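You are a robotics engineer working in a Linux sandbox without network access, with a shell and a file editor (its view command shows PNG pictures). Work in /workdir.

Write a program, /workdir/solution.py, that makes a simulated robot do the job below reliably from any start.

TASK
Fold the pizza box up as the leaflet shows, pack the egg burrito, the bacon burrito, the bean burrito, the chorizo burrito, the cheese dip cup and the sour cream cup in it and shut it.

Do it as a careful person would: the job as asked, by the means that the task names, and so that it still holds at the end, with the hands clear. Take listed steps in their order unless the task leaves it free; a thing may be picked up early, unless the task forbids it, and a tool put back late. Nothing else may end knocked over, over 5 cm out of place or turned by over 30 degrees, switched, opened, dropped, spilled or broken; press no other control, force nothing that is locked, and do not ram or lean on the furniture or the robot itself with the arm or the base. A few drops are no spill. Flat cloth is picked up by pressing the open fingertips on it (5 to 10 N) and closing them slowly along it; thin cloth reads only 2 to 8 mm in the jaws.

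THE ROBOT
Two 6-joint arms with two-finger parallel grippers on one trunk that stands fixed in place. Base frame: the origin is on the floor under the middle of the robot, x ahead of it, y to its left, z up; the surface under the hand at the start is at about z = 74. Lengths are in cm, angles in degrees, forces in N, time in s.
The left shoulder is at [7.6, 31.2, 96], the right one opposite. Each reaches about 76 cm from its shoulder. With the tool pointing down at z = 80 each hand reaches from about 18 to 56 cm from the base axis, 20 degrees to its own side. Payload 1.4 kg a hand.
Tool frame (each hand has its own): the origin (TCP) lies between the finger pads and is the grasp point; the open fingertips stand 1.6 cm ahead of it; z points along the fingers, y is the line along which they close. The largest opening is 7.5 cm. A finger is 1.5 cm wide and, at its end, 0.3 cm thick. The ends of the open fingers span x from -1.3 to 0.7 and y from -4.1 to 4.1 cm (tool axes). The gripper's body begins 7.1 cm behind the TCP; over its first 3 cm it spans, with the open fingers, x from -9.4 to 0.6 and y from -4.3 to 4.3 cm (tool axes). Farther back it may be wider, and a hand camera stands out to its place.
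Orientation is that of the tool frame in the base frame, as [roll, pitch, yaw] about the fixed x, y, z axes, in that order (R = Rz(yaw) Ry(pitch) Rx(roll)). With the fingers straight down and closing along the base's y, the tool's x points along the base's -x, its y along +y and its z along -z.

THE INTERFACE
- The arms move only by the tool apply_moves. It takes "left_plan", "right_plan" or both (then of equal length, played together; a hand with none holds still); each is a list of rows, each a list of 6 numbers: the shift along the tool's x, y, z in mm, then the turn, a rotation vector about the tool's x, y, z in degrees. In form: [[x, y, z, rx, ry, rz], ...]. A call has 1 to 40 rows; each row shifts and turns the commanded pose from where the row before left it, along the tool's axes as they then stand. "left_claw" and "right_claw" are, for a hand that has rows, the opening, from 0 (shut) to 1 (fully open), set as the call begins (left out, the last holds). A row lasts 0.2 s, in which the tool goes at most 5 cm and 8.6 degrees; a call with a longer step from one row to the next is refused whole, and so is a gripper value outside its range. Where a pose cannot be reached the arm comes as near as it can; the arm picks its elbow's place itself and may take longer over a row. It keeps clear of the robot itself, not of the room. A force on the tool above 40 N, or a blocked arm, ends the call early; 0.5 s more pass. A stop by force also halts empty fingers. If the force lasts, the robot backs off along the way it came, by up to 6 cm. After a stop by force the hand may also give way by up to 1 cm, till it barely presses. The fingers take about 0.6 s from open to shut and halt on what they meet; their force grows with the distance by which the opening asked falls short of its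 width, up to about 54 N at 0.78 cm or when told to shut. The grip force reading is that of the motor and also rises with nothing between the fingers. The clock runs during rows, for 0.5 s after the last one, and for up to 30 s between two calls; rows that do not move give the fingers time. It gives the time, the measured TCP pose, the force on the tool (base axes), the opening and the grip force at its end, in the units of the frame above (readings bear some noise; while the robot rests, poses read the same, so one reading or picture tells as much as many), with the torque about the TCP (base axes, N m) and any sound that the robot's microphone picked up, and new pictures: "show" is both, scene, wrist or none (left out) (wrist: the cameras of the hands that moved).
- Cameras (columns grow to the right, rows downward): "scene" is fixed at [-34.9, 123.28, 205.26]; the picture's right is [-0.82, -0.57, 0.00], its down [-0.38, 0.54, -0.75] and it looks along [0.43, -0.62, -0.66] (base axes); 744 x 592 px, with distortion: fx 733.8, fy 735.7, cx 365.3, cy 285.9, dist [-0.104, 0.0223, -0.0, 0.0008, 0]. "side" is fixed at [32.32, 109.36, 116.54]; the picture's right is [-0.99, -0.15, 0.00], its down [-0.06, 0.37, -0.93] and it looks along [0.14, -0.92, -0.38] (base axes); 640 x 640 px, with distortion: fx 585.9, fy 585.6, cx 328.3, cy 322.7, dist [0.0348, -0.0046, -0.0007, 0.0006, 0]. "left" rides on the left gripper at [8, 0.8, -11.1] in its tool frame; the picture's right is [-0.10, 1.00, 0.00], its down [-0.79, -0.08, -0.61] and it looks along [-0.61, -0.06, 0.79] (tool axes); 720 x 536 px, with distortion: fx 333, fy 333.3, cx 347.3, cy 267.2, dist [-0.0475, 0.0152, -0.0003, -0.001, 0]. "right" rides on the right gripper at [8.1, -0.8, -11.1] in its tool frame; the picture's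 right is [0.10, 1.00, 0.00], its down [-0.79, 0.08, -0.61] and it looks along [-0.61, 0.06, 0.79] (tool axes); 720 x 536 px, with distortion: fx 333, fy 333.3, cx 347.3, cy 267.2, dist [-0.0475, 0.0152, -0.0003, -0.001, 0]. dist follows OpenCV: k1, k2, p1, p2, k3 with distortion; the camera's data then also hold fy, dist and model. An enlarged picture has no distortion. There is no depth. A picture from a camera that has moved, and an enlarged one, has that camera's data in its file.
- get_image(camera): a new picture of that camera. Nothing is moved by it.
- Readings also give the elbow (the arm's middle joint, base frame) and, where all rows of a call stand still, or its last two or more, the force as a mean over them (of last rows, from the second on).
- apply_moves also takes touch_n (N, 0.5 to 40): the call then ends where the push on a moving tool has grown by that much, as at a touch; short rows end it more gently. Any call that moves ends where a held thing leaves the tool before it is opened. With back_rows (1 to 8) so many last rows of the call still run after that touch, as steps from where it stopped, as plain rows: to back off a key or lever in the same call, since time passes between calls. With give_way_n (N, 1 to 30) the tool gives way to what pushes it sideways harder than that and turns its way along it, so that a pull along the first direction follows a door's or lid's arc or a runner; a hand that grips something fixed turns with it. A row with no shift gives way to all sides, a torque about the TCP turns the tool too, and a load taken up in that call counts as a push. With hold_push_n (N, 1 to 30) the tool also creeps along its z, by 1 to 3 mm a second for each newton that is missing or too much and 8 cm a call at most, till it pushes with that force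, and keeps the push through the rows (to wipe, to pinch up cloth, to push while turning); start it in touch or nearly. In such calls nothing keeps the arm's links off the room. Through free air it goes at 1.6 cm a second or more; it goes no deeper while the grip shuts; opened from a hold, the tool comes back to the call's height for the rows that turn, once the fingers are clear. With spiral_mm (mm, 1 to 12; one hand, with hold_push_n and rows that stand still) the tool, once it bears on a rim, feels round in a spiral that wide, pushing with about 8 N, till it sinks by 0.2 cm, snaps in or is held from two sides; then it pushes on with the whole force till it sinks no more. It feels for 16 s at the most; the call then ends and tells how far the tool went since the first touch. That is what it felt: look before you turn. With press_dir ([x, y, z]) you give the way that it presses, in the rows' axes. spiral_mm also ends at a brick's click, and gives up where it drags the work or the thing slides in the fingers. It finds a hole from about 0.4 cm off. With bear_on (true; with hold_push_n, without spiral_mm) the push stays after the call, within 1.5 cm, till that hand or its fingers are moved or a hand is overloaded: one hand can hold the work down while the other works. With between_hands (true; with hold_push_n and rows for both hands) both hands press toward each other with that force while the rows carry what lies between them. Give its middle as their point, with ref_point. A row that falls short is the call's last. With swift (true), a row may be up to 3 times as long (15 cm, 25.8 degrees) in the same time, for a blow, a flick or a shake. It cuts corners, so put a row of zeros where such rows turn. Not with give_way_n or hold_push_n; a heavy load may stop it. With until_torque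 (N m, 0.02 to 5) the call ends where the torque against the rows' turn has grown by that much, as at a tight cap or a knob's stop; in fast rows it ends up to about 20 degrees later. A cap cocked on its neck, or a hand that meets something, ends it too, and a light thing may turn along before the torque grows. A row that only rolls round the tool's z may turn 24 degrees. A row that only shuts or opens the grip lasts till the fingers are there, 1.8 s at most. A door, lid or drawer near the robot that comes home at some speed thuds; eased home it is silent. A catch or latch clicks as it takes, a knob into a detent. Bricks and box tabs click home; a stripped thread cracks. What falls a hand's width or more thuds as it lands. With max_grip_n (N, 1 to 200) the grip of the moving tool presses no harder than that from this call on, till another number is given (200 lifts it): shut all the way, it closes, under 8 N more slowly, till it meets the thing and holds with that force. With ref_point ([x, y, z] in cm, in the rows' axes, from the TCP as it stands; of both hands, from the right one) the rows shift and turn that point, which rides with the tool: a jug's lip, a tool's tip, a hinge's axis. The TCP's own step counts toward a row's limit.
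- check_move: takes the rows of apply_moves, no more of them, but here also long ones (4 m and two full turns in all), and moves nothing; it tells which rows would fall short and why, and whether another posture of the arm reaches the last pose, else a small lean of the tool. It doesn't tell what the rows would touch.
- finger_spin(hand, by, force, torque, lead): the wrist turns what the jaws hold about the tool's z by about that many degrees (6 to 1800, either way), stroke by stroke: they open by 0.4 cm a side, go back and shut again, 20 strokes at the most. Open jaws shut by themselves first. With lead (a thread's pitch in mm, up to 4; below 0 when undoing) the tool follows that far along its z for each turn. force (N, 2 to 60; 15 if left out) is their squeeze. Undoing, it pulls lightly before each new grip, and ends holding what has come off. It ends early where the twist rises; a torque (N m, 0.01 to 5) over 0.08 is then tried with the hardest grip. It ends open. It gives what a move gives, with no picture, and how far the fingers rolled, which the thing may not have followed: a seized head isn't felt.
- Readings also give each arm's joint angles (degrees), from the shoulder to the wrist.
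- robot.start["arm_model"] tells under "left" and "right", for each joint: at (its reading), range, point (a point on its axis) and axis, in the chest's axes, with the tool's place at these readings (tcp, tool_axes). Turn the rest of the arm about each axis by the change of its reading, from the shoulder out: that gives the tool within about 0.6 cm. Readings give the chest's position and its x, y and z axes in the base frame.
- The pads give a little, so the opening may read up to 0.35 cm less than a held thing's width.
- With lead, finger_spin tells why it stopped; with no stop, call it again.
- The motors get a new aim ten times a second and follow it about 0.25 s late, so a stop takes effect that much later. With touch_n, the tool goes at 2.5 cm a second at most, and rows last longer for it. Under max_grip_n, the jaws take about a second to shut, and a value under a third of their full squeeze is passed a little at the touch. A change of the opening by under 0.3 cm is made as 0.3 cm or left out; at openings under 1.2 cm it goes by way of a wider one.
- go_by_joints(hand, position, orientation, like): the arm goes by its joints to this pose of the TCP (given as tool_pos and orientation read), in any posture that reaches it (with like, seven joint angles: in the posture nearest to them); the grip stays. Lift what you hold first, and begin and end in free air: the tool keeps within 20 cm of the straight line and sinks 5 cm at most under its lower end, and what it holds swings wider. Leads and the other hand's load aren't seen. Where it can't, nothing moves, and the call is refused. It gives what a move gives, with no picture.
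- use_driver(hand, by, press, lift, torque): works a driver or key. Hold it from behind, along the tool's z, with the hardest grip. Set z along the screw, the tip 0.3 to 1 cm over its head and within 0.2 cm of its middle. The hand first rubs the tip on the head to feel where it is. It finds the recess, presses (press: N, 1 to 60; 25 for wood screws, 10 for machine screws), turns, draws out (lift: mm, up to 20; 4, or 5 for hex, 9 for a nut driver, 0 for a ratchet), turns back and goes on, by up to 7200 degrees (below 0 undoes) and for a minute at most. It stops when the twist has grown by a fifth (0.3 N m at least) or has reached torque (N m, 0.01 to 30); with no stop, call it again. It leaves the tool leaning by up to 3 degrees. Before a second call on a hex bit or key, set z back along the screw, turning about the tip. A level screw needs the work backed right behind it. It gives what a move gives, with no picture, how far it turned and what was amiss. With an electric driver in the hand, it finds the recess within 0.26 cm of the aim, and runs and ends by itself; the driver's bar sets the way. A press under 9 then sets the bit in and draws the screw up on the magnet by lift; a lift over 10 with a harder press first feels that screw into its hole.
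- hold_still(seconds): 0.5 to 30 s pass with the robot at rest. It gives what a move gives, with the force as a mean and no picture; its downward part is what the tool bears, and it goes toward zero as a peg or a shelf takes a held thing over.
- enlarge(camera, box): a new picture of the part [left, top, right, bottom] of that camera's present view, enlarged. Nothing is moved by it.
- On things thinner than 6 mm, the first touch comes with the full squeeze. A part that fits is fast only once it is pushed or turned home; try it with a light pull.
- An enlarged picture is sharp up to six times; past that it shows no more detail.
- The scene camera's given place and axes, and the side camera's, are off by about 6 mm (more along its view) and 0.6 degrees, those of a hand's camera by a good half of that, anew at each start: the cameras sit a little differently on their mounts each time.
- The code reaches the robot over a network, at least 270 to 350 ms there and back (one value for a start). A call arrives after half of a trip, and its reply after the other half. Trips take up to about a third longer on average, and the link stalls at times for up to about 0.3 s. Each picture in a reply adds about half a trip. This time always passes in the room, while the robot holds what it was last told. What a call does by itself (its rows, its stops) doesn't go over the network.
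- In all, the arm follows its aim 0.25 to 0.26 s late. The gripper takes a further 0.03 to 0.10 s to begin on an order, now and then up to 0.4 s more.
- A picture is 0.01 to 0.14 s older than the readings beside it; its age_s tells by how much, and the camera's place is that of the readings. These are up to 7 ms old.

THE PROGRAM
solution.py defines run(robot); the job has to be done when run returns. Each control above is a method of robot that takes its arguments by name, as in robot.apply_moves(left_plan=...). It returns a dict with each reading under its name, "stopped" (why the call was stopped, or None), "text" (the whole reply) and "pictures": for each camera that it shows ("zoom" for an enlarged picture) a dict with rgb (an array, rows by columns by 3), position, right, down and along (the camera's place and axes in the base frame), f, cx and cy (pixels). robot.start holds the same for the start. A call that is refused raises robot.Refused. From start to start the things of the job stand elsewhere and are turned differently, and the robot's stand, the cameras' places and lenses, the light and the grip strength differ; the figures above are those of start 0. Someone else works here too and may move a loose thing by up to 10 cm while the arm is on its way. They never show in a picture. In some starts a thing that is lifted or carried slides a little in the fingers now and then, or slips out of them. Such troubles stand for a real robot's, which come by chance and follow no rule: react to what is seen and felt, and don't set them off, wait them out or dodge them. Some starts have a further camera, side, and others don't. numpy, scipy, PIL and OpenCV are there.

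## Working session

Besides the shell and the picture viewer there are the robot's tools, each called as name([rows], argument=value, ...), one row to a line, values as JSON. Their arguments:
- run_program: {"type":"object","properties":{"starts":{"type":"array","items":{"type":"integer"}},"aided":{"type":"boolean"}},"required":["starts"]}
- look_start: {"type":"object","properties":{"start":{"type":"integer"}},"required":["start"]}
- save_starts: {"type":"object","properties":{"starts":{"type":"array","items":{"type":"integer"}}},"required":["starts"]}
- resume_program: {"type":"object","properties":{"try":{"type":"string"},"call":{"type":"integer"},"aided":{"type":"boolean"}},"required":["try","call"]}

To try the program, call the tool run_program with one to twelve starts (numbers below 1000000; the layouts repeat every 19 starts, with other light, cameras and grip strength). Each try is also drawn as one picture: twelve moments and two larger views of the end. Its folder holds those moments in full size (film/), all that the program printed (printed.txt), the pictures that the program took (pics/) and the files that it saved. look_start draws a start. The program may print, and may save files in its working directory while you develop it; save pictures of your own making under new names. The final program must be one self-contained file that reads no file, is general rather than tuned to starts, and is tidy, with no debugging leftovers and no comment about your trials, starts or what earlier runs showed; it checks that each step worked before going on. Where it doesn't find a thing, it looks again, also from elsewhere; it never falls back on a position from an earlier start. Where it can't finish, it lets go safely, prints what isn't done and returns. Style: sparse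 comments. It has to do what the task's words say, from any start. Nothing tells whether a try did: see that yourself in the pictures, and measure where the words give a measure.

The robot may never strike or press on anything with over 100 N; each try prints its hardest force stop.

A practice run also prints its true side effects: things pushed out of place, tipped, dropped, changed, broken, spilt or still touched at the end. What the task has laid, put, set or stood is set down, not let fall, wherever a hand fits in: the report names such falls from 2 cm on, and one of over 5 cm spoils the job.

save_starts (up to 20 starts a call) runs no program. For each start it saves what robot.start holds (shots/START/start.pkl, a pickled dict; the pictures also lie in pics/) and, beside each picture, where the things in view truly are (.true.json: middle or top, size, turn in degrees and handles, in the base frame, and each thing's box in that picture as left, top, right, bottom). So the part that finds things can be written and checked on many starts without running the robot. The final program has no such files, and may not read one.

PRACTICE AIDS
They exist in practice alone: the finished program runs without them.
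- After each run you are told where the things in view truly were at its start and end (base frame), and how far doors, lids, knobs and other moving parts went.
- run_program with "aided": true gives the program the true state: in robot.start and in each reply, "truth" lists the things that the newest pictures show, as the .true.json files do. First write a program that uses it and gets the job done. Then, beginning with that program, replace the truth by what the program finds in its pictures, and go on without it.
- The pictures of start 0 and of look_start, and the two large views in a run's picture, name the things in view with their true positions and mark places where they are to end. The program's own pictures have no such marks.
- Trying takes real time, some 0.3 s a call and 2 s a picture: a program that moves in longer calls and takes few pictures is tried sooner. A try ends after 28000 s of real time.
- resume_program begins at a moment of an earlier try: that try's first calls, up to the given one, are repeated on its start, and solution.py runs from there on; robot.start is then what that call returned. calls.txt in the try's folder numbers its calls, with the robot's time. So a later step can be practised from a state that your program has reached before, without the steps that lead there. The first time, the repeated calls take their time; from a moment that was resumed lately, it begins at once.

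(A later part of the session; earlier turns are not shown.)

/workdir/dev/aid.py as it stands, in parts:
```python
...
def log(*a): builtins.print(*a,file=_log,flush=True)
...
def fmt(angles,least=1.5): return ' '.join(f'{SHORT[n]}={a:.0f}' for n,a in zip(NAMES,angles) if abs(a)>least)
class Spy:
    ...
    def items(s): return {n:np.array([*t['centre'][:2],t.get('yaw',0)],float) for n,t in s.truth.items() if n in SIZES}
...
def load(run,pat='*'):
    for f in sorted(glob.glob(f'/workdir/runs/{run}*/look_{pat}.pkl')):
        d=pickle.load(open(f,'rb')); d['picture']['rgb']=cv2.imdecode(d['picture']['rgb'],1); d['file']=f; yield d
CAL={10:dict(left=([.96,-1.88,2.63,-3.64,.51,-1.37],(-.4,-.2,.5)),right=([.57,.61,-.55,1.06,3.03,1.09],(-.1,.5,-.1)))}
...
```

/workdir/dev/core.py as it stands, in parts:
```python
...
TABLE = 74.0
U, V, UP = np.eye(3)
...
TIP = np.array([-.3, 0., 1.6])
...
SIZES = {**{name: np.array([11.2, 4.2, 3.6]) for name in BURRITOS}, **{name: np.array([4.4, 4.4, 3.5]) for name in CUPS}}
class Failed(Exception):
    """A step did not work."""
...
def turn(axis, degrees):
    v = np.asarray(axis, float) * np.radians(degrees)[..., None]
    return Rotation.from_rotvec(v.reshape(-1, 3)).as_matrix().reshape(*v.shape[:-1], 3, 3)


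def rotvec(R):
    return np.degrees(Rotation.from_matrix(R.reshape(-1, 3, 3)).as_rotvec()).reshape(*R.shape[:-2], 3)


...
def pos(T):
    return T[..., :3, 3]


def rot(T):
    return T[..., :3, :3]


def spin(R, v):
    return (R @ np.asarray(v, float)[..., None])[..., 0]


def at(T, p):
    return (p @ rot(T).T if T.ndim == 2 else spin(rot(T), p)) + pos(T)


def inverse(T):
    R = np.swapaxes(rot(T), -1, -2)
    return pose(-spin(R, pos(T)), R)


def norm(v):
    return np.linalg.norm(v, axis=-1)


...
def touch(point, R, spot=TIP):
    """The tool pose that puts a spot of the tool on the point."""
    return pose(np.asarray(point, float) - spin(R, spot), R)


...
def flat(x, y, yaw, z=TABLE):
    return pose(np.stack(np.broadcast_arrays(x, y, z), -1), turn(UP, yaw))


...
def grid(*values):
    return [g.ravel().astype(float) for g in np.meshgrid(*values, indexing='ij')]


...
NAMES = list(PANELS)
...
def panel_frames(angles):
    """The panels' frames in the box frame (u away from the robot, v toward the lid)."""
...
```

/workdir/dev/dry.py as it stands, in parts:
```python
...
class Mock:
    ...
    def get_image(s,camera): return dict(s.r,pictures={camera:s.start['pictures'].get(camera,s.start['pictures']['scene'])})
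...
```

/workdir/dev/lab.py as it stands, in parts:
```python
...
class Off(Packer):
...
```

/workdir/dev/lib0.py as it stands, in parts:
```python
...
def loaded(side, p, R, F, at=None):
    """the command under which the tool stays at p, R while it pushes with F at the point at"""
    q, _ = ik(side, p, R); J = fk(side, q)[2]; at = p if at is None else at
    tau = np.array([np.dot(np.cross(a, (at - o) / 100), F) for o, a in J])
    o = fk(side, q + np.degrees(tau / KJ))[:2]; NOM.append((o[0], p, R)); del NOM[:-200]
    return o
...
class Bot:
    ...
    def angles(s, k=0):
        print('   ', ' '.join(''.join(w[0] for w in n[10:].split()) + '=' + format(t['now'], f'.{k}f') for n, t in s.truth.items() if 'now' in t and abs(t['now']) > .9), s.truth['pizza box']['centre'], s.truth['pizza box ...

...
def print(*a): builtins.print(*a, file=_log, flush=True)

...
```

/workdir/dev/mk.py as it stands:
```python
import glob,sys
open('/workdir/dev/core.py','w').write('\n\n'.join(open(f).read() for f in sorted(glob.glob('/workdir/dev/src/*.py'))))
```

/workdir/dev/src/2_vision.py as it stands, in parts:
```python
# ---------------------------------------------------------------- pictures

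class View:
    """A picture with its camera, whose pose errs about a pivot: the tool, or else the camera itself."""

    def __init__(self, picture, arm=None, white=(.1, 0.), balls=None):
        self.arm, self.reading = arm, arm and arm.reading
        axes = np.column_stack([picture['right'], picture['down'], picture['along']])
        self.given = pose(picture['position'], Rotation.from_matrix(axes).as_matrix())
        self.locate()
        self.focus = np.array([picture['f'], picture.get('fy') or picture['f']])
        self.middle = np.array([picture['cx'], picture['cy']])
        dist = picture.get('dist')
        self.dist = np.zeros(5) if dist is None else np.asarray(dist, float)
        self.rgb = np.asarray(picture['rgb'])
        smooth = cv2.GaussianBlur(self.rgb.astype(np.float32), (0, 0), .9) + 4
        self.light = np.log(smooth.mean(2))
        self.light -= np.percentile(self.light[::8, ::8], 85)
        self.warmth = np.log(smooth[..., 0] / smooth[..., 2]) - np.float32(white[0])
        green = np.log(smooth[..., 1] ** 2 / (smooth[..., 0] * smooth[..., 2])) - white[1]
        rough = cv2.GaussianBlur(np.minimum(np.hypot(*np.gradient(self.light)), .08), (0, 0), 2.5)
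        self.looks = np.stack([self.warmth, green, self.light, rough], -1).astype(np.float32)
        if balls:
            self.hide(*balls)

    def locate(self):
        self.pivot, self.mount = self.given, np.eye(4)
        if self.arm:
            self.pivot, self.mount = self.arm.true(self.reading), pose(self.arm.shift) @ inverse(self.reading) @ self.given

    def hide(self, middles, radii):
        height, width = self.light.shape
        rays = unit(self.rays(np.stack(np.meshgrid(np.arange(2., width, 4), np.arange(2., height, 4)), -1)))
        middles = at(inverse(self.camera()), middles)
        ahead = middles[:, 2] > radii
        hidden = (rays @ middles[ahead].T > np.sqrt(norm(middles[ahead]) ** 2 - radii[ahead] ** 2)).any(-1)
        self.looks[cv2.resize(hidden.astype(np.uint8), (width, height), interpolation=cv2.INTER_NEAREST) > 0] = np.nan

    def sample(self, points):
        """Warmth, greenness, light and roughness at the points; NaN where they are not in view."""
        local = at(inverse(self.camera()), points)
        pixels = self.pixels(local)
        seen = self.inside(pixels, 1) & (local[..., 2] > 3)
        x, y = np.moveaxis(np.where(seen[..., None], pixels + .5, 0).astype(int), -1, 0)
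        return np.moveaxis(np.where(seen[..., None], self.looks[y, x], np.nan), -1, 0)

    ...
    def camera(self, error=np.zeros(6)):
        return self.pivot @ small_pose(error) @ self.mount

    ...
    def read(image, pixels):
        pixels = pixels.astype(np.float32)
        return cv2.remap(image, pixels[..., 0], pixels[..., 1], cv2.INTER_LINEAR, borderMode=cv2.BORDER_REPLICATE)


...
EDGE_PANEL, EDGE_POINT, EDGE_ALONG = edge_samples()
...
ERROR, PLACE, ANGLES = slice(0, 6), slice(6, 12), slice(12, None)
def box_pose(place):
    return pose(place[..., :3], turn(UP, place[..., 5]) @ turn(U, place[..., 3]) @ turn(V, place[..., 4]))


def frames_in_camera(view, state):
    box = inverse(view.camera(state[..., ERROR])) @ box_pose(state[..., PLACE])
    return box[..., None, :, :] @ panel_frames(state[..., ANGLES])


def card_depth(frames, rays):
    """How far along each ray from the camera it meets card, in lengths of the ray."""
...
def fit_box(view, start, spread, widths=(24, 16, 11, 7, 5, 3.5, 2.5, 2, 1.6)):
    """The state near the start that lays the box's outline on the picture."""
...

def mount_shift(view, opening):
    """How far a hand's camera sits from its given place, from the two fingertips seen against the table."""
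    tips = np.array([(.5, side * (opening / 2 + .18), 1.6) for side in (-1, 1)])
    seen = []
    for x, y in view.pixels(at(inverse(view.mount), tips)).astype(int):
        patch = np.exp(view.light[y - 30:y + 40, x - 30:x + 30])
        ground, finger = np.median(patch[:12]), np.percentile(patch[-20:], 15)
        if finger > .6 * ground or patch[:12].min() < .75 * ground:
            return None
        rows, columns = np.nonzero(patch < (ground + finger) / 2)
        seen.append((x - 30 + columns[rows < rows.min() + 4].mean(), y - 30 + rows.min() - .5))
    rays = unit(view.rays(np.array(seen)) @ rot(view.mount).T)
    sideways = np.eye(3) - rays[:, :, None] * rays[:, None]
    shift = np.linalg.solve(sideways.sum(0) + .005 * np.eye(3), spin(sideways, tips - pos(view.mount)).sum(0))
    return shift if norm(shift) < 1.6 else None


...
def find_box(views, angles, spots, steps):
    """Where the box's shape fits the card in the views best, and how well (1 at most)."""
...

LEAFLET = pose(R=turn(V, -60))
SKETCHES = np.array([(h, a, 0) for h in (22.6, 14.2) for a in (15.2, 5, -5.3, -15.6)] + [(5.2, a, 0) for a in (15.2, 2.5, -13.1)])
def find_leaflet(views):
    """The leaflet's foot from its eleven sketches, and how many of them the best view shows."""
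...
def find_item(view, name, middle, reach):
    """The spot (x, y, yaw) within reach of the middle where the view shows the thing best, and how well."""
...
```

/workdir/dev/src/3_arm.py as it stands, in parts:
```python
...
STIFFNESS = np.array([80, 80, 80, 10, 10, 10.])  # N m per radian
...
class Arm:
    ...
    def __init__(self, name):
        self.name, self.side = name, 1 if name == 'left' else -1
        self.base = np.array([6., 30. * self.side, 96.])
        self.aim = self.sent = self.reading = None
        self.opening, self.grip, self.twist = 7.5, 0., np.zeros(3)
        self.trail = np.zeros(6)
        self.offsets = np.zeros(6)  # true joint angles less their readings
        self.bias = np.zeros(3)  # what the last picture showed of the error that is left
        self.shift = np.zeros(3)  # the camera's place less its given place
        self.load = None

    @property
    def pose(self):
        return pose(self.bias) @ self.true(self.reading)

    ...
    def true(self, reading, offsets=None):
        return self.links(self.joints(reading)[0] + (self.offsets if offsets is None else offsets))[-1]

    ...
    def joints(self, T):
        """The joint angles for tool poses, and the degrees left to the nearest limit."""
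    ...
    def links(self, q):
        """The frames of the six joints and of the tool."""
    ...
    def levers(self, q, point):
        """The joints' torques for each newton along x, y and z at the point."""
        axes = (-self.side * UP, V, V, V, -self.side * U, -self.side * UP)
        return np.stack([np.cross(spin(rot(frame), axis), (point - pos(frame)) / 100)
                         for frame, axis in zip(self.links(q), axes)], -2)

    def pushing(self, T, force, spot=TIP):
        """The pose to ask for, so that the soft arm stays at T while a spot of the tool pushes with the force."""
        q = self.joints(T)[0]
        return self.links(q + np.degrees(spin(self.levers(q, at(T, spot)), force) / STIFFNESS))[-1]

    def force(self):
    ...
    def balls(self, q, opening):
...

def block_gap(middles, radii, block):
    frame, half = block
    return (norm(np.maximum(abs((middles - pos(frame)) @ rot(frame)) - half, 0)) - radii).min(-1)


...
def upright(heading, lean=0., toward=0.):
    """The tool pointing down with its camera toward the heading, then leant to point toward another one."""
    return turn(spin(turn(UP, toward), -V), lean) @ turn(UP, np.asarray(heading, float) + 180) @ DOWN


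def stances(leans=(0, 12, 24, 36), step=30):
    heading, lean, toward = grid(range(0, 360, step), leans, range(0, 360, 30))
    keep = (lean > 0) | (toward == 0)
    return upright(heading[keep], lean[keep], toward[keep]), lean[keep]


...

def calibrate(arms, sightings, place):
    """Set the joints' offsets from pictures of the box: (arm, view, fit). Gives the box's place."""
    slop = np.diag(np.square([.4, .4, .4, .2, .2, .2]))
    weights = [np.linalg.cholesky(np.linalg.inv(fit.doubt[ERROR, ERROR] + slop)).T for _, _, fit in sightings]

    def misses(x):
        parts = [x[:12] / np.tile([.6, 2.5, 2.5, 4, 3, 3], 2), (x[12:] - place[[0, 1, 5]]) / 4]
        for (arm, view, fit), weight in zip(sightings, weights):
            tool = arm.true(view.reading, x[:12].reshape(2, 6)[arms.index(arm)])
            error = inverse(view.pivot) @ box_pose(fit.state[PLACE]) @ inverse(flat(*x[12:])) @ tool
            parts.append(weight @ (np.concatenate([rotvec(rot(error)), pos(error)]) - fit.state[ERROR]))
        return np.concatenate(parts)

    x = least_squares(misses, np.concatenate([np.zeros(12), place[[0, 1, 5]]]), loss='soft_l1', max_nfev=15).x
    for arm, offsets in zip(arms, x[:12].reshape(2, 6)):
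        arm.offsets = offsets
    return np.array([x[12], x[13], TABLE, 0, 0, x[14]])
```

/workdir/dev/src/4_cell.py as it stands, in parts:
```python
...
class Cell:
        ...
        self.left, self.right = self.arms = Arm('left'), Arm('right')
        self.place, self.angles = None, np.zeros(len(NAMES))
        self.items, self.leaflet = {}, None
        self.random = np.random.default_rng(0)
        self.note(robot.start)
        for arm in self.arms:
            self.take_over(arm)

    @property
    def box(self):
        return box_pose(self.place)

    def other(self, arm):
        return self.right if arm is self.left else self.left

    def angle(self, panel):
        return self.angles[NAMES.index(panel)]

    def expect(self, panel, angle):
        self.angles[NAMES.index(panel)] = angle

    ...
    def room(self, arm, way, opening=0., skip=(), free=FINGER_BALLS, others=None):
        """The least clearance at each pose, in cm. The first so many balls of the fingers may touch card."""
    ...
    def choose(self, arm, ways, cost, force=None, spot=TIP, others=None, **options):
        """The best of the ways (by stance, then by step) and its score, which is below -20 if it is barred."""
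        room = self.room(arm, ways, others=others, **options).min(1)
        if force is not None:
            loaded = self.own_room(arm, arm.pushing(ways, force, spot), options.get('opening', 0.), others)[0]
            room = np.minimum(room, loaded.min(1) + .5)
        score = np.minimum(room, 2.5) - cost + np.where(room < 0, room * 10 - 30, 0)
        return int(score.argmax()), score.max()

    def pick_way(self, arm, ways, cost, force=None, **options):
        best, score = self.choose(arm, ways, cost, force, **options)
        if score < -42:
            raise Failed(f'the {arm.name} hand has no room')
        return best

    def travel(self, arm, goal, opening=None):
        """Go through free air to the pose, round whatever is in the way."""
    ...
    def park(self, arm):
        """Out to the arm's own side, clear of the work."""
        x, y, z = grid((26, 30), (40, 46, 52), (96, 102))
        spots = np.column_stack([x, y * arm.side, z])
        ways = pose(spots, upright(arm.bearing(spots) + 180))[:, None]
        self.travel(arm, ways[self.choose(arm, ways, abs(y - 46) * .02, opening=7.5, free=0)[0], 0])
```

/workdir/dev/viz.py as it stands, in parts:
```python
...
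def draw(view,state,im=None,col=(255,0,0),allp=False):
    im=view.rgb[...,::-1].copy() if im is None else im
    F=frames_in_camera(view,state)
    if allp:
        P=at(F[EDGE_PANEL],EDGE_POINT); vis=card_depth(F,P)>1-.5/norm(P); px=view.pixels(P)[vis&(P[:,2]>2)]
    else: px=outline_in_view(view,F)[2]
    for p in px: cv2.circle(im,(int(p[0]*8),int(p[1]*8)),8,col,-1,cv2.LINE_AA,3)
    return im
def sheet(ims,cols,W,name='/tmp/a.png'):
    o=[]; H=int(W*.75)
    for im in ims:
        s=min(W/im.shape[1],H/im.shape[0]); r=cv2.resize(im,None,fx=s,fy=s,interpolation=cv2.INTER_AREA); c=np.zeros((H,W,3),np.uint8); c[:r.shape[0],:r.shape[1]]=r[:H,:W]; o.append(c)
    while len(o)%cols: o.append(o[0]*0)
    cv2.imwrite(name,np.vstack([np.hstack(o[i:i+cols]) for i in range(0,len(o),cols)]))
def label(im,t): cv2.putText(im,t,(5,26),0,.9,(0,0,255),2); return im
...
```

```bash
cd /workdir; python3 - <<'E'
p='dev/src/2_vision.py'; s=open(p).read()
a=s.index("class View:"); b=s.index("    def hide(self")
s=s[:a]+'''class View:
    """A picture from a hand's camera."""

    def __init__(self, picture, arm):
        axes = np.column_stack([picture['right'], picture['down'], picture['along']])
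        self.arm, self.reading, self.opening = arm, arm.reading, arm.opening
        self.given = inverse(arm.reading) @ pose(picture['position'], Rotation.from_matrix(axes).as_matrix())
        self.locate()
        self.focus = np.array([picture['f'], picture.get('fy') or picture['f']])
        self.middle = np.array([picture['cx'], picture['cy']])
        self.dist = np.zeros(5) if picture.get('dist') is None else np.asarray(picture['dist'], float)
        smooth = cv2.GaussianBlur(np.asarray(picture['rgb'], np.float32), (0, 0), .9) + 4
        self.light = np.log(smooth.mean(2))
        self.light -= np.percentile(self.light[::8, ::8], 85)
        self.warmth = np.log(smooth[..., 0] / smooth[..., 2])
        green = np.log(smooth[..., 1] ** 2 / (smooth[..., 0] * smooth[..., 2]))
        rough = cv2.GaussianBlur(np.minimum(np.hypot(*np.gradient(self.light)), .08), (0, 0), 2.5)
        self.looks = np.stack([self.warmth, green, self.light, rough], -1)

    def locate(self):
        self.tool, self.mount = self.arm.true(self.reading), pose(self.arm.shift) @ self.given

'''+s[b:]
s=s.replace("self.pivot @ small_pose","self.tool @ small_pose")
s=s.replace("np.where(seen[..., None], self.looks[y, x], np.nan)","np.where(seen[..., None], self.looks[y, x] - self.arm.white, np.nan)")
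s=s.replace("def mount_shift(view, opening):","def mount_shift(view):").replace("side * (opening / 2 + .18)","side * (view.opening / 2 + .18)")
s=s.replace("inverse(view.mount), tips","inverse(view.given), tips").replace("rot(view.mount).T","rot(view.given).T").replace("tips - pos(view.mount)","tips - pos(view.given)")
s=s.replace('''LEAFLET = pose(''','''def likely_angle(view, box, angles, panel):
    """The panel's angle that fits the card in the view best; the expected one unless the view tells against it."""
    index = NAMES.index(panel)
    states = np.tile(angles, (22, 1))
    states[1:, index] = np.arange(0, 161, 8)
    eye = pos(view.camera())
    frames = pose(-eye) @ box @ panel_frames(states)
    moved = np.flatnonzero(np.ptp(frames, axis=0).max((1, 2))[EDGE_PANEL] > 0)[::5]
    rays = at(frames[:, EDGE_PANEL[moved]], (EDGE_POINT + .7 * np.cross(UP, EDGE_ALONG))[moved]).reshape(-1, 3)
    card = view.card(rays + eye)
    rays, card = rays[card != 0], card[card != 0]
    scores = np.array([card @ np.isfinite(card_depth(frame, rays)) for frame in frames])
    return states[(scores - abs(states[:, index] - angles[index]) * .08).argmax(), index]


LEAFLET = pose(''')
open(p,'w').write(s)
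p='dev/src/3_arm.py'; s=open(p).read()
s=s.replace("view.pivot","view.tool").replace("        self.load = None\n","        self.white = np.array([.1, 0, 0, 0])  # how the camera sees the table\n        self.load = None\n")
s=s.replace('''        q = self.joints(T)[0]
        return self.links(q + np.degrees(spin(self.levers(q, at(T, spot)), force) / STIFFNESS))[-1]
''','''        q, give = self.give(T, force, spot)
        return self.links(q + give * borne(give)[..., None])[-1]

    def give(self, T, force, spot=TIP):
        q = self.joints(T)[0]
        return q, np.degrees(spin(self.levers(q, at(T, spot)), force) / STIFFNESS)
''')
s=s.replace('''def block_gap(''','''def borne(give):
    """The share of a force that the wrist bears without stalling."""
    return 10 / np.maximum(abs(give[..., 3:]).max(-1), 10)


def block_gap(''')
s=s.replace("def calibrate(arms, sightings, place):\n    \"\"\"Set the joints' offsets from pictures of the box: (arm, view, fit). Gives the box's place.\"\"\"","def calibrate(arms, sightings, place):\n    \"\"\"Set the joints' offsets from views of the box and their fits. Gives the box's place.\"\"\"")
s=s.replace("for _, _, fit in sightings]","for _, fit in sightings]").replace("for (arm, view, fit), weight in zip(sightings, weights):\n            tool = arm.true(view.reading, x[:12].reshape(2, 6)[arms.index(arm)])","for (view, fit), weight in zip(sightings, weights):\n            tool = view.arm.true(view.reading, x[:12].reshape(2, 6)[arms.index(view.arm)])")
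s=s.replace("    return np.array([x[12], x[13], TABLE, 0, 0, x[14]])","    return place_of(x[12:])")
open(p,'w').write(s)
p='dev/src/2_vision.py'; s=open(p).read()
s=s.replace('''def frames_in_camera''','''def place_of(spot):
    return np.array([spot[0], spot[1], TABLE, 0, 0, spot[2]], float)


def frames_in_camera''')
open(p,'w').write(s)
p='dev/src/4_cell.py'; s=open(p).read()
s=s.replace('''    def other(self, arm):''','''    @property
    def spot(self):
        return self.place[[0, 1, 5]]

    def other(self, arm):''')
s=s.replace('''            room = np.minimum(room, loaded.min(1) + .5)
''','''            room = np.minimum(room, loaded.min(1) + .5)
            cost = cost + 15 * (1 - borne(arm.give(ways, force, spot)[1]).min(1))
''')
open(p,'w').write(s)
E
cat > dev/src/5_eyes.py <<'E'
# ---------------------------------------------------------------- looking

# High poses of the left hand for a look round: x, y, z, lean and where it points to.
LOOKOUTS = ((29, 28, 98, 5, -35), (33, 12, 99, 12, -15), (32, 24, 100, 38, -10), (34, 44, 100, 24, 0), (28, 46, 98, 0, 20))
TABLE_POINTS = np.column_stack(grid(range(28, 72), range(-52, 60), [TABLE]))


def spots_round(spot, reach, step, swing, swing_step):
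    shifts = np.arange(-reach, reach + .01, step)
    return spot + np.column_stack(grid(shifts, shifts, np.arange(-swing, swing + .01, swing_step)))


def merit(fit):
    return fit.agree - fit.disagree


class Eyes(Cell):
    """Finding the things, and keeping the model of the box true."""

    def view(self, arm):
        view = View(self.robot.get_image(camera=arm.name)['pictures'][arm.name], arm)
        for each in self.arms:
            view.hide(*each.balls(each.joints(each.pose)[0], each.opening))
        return view

    def watch(self, arm, point, distance, heading=None):
        """A view from a hand that points at the point."""
        R, lean = stances((0, 12, 24, 36, 48))
        farther = np.array([0, 5, 11.])[:, None]
        ways = touch(point, R, UP * (distance + farther[..., None])).reshape(-1, 1, 4, 4)
        swing = norm(rotvec(rot(arm.pose).T @ R)) * .005 if heading is None else 2 - 2 * R[:, :, 0] @ turn(UP, heading)[:, 0]
        self.travel(arm, ways[self.pick_way(arm, ways, (lean * .03 + farther * .15 + swing).ravel(), opening=7.5, free=0), 0], 7.5)
        return self.view(arm)

    def look_round(self, aside=0.):
        views = []
        for arm in self.arms:
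            self.park(self.other(arm))
            for x, y, z, lean, toward in LOOKOUTS:
                goal = pose((x, y * arm.side, z), upright(180 + toward * arm.side + aside, lean, toward * arm.side + aside))
                if self.room(arm, goal[None], 7.5, free=0)[0] > 0:
                    self.travel(arm, goal, 7.5)
                    views.append(self.view(arm))
        return views

    def tune(self, views):
        """Calibrate both arms on views of the flat blank. Tells whether most of the views agree afterwards."""
        for arm in self.arms:
            shifts = [shift for shift in (mount_shift(view) for view in views if view.arm is arm) if shift is not None]
            arm.shift = np.median(shifts, 0) if shifts else arm.shift
        spread = np.concatenate([[3, 3, 3, 1.5, 1.5, 1], np.zeros(6 + len(NAMES))])
        for first in (0, 2, 4):
            state = np.concatenate([np.zeros(6), self.place, self.angles])
            fits = [(view, fit_box(view, state, spread, (40, 28, 20, 14, 10, 7, 5, 3.5, 2.5, 2, 1.6)[first:])) for view in views]
            fits = [(view, fit) for view, fit in fits if fit.agree > 60 and fit.disagree < .25 * fit.agree]
            self.place = calibrate(self.arms, fits, self.place)
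            for view in views:
                view.locate()
        errors = [[norm(fit.state[3:6]) for view, fit in fits if view.arm is arm] for arm in self.arms]
        return all(len(error) > 1 and np.percentile(error, 75) < 1.1 for error in errors)

    def explore(self):
        """Find the blank, the leaflet and the food, and calibrate the arms."""
        for aside in (0, 20, -20):
            views = self.look_round(aside)
            for arm in self.arms:
                table = np.hstack([view.sample(TABLE_POINTS) for view in views if view.arm is arm])
                table = table[:2, table[2] > -.45]
                arm.white[:2] += np.median(table[:, table[0] < np.percentile(table[0], 10) + .15], 1)
            self.place = place_of(find_box(views, self.angles, spots_round((40, 0, 0), 26, 2, 60, 6), (2, 2, 6))[0])
            self.tune(views)
            foot, sketches = find_leaflet(views)
            if sketches < 5:
                continue
            self.leaflet = flat(*foot) @ LEAFLET @ pose(U * 15.5), np.array([15.5, 21.3, .3])
            for arm, along in ((self.right, (-15, 12)), (self.left, (33, 12))):
                for u, v, heading in ((-12, along[0], 140), (12, along[0], 90), (12, along[1], 220), (-12, along[1], 270)):
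                    views.append(self.watch(arm, at(self.box, (u, v, 0)), 11, heading * arm.side))
                self.park(arm)
            if self.tune(views):
                break
        else:
            raise Failed('the blank and the leaflet could not be made out')
        self.leaflet = flat(*find_leaflet(views)[0]) @ LEAFLET @ pose(U * 15.5), self.leaflet[1]
        self.items = {name: self.guesses(views, name)[0] for name in SIZES}
        for name in SIZES:
            self.seek(name, views)

    def guesses(self, views, name):
        """Where the views show the thing, the likeliest spot first."""
        found, guesses = [find_item(view, name, (47, 0), (35, 70)) for view in views], []
        for spot, _ in sorted(found, key=lambda one: -one[1] * sum(like for other, like in found if norm((other - one[0])[:2]) < 3)):
            if all(norm((spot - other)[:2]) > 4 for other in guesses):
                guesses.append(spot)
        return guesses[:3]

    def confirm(self, name, guess):
        arm = self.left if guess[1] > 5 else self.right
        if self.other(arm).side * pos(self.other(arm).pose)[1] < 30:
            self.park(self.other(arm))
        for distance in (13, 18):
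            spot, like = find_item(self.watch(arm, (*guess[:2], TABLE + 2), distance), name, guess, 13)
            if like > .35:
                self.items[name] = spot
                if norm((spot - guess)[:2]) < 4:
                    return True
                guess = spot
        return False

    def seek(self, name, views=()):
        """Find a thing by a close look: where it was last seen, else wherever a look round shows it."""
        if name in self.items and self.confirm(name, self.items[name]):
            return
        for aside in (0, 20, -20):
            views = views or self.look_round(aside)
            if any(self.confirm(name, guess) for guess in self.guesses(views, name)):
                return
            views = ()
        raise Failed(f'the {name} could not be found')

    def match(self, view, place, loose):
        state = np.concatenate([np.zeros(6), place, self.angles])
        tipped = abs(place[3]) > 1
        spread = np.concatenate([[.5, .5, .5, .25, .25, .25], [1, 1, .3 * tipped, 2 * tipped, 0, 2],
                                 [10 if name in loose else 3 * (abs(angle) > 4) for name, angle in zip(NAMES, self.angles)]])
        for _ in range(2 if loose else 1):
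            for panel in loose:
                state[ANGLES][NAMES.index(panel)] = likely_angle(view, box_pose(state[PLACE]), state[ANGLES], panel)
            fit = fit_box(view, state, spread)
            state[PLACE] = fit.state[PLACE]
        return fit

    def look(self, arm, loose=(), view=None):
        """Bring the model in line with the hand's view. Gives how far the box lies from where it was thought to."""
        view, before = view or self.view(arm), self.box
        fit = self.match(view, self.place, loose)
        if fit.disagree > .35 * fit.agree + 10:
            spot = find_box([view], self.angles, spots_round(self.spot, 12, 1.5, 30, 5), (1.5, 1.5, 5))[0]
            other = self.match(view, place_of(spot), loose)
            if merit(other) > max(merit(fit), 0) + 30 and other.disagree < .35 * other.agree:
                fit = other
        if fit.agree > 20 and merit(fit) > 0:
            self.place, self.angles = fit.state[PLACE], np.maximum(fit.state[ANGLES], 0)
            arm.bias = rot(view.tool) @ fit.state[3:6]
        return self.box @ inverse(before)

    def aim(self, arm, way):
        """Look from the start of a way, and fit the way to where the box is seen."""
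        moved = self.look(arm) @ way
        if norm(pos(moved) - pos(way)).max() > 3:
            raise Failed('the box has moved')
        return moved

    def inspect(self, arm, *panels):
        """Gauge the panels from above."""
        hinges = pos(panel_frames(self.angles)[[NAMES.index(panel) for panel in panels]])
        self.look(arm, panels, self.watch(arm, at(self.box, hinges.mean(0)), 15))
E
python3 dev/mk.py; cat > /tmp/s.py <<'E'
import os,time,pickle; os.chdir('/tmp')
from aid import *
from lab import Off
rg=np.random.default_rng(1); E=[]
for r in ('062','066','069'):
  for d in load(r):
    if d['camera'] not in('left','right'): continue
    pl,an=d['truth']
    if d['raw']['tilt']>2: continue
    s=Off(pl[[0,1,5]]); a=getattr(s,d['camera']); a.offsets,a.shift=map(np.array,CAL[10][a.name]); a.reading=d['reading']; a.opening=d['opening']; a.white=np.array([.12,0,0,0])
    v=View(d['picture'],a); v.hide(*a.balls(a.joints(a.pose)[0],a.opening))
    s.place=pl+rg.normal(size=6)*[.6,.6,0,0,0,1.5]; s.angles=an+rg.normal(size=15)*3*(an>4); t=time.time(); f=s.match(v,s.place,()); s.look(a,(),v)
    tip=at(inverse(s.box)@a.pose,TIP)-at(inverse(box_pose(pl))@a.true(a.reading),TIP); e=s.angles-an
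    print(r,d['n'],a.name[0],f.agree,f.disagree,'tip',tip,'yaw %.1f'%(s.place[5]-pl[5]),fmt(e,7),'%.1f'%(time.time()-t))
E
dev/py /tmp/s.py | sed 's/  */ /g' | awk 'NR%2==0'
```

```text
062 17 l 103 14 tip [-0. -0.1 0.2] yaw 0.4 0.2
062 27 l 142 16 tip [-0.2 -0.7 0.1] yaw 0.1 0.2
062 32 l 57 20 tip [-0.3 0.2 -0.1] yaw -0.1 0.2
062 49 l 145 20 tip [-3.1 1.3 -0.1] yaw -4.1 0.2
062 56 r 90 48 tip [ 0.2 -0.1 0.1] yaw 0.3 0.6
066 57 l 130 16 tip [-0.4 0.8 0.1] yaw -0.3 0.3
066 62 l 69 5 tip [-0.6 0.4 0. ] yaw -1.0 0.2
066 69 r 41 23 tip [0.2 0.3 0.2] yaw 0.2 0.2
066 74 l 87 15 tip [-0.9 0.6 -0.1] yaw -2.9 0.2
066 80 l 45 102 tip [-1.9 1.3 0. ] yaw -2.4 0.5
066 85 l 159 30 tip [ 0.1 0.1 -0.1] yaw -0.4 0.3
066 91 l 193 21 tip [-0.2 0.3 0.3] yaw -0.4 0.3
069 54 r 174 35 tip [0.1 0.2 0.1] yaw 0.3 0.2
069 62 r 0 0 tip [-1.7 0.1 0. ] yaw 1.0 flap=-8 0.0
069 67 r 175 72 tip [0.1 0. 0. ] yaw 0.5 0.8
069 77 r 43 35 tip [0.2 0.4 0. ] yaw 0.1 0.8
069 85 r 49 34 tip [0.4 0.6 0. ] yaw -1.0 ffe=-11 0.7
069 93 r 239 43 tip [ 0. -0.1 0.2] yaw 0.2 0.3
069 100 r 0 0 tip [1.5 0.3 0. ] yaw -0.5 0.0
069 105 r 218 38 tip [0. 0.2 0.2] yaw 0.4 0.3
069 115 r 0 0 tip [0.5 0.3 0. ] yaw -1.0 0.0
069 121 r 0 0 tip [-0.4 -0.7 0. ] yaw -0.1 0.0
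069 130 r 138 18 tip [-0.2 -0.1 0.2] yaw 0.0 0.3
069 139 l 0 0 tip [0.1 0.8 0. ] yaw -0.5 ffe=-7 0.0
069 144 l 148 18 tip [-0.4 0.4 -0.3] yaw 0.2 nbe=-7 top=-9 0.2
069 153 l 0 0 tip [-0.9 0.7 0. ] yaw -1.2 0.0
069 161 l 0 0 tip [ 0.3 -0.7 0. ] yaw 1.4 0.0
069 169 l 131 14 tip [ 0.2 1.4 -0.4] yaw 0.1 0.3
069 175 l 39 10 tip [ 1. 0.8 -0. ] yaw 0.0 0.2
069 189 r 39 34 tip [ 0.6 1.4 -0.1] yaw 0.6 0.5
069 193 r 66 64 tip [ 0.6 1.8 -0. ] yaw 0.9 0.5
069 198 r 77 38 tip [ 1.6 0.9 -0.1] yaw 0.8 nbe=-7 0.5
069 202 r 114 1 tip [ 0.2 -0. -0. ] yaw 0.8 0.2
```

```bash
cd /workdir; sed -i 's/im=view.rgb\[...,::-1\].copy() if im is None else im/im=np.ascontiguousarray(im)/' dev/viz.py; cat > /tmp/s.py <<'E'
import os,time,pickle; os.chdir('/tmp')
from aid import *
from lab import Off
from viz import draw,sheet,label
rg=np.random.default_rng(1); ims=[]
for r,n in (('062',49),('062',56),('066',74),('066',80),('069',67),('069',169),('069',193),('069',198)):
  for d in load(r,f'{n:04d}'):
    pl,an=d['truth']
    s=Off(pl[[0,1,5]]); a=getattr(s,d['camera']); a.offsets,a.shift=map(np.array,CAL[10][a.name]); a.reading=d['reading']; a.opening=d['opening']; a.white=np.array([.12,0,0,0])
    v=View(d['picture'],a); v.hide(*a.balls(a.joints(a.pose)[0],a.opening)); s.angles=an; f=s.match(v,pl,())
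    im=draw(v,np.r_[np.zeros(6),pl,an],d['picture']['rgb'][...,::-1],(0,160,0)); ims.append(label(draw(v,f.state,im),f'{r} {n}'))
sheet(ims,4,480)
E
dev/py /tmp/s.py
```

```text
(no output)
```

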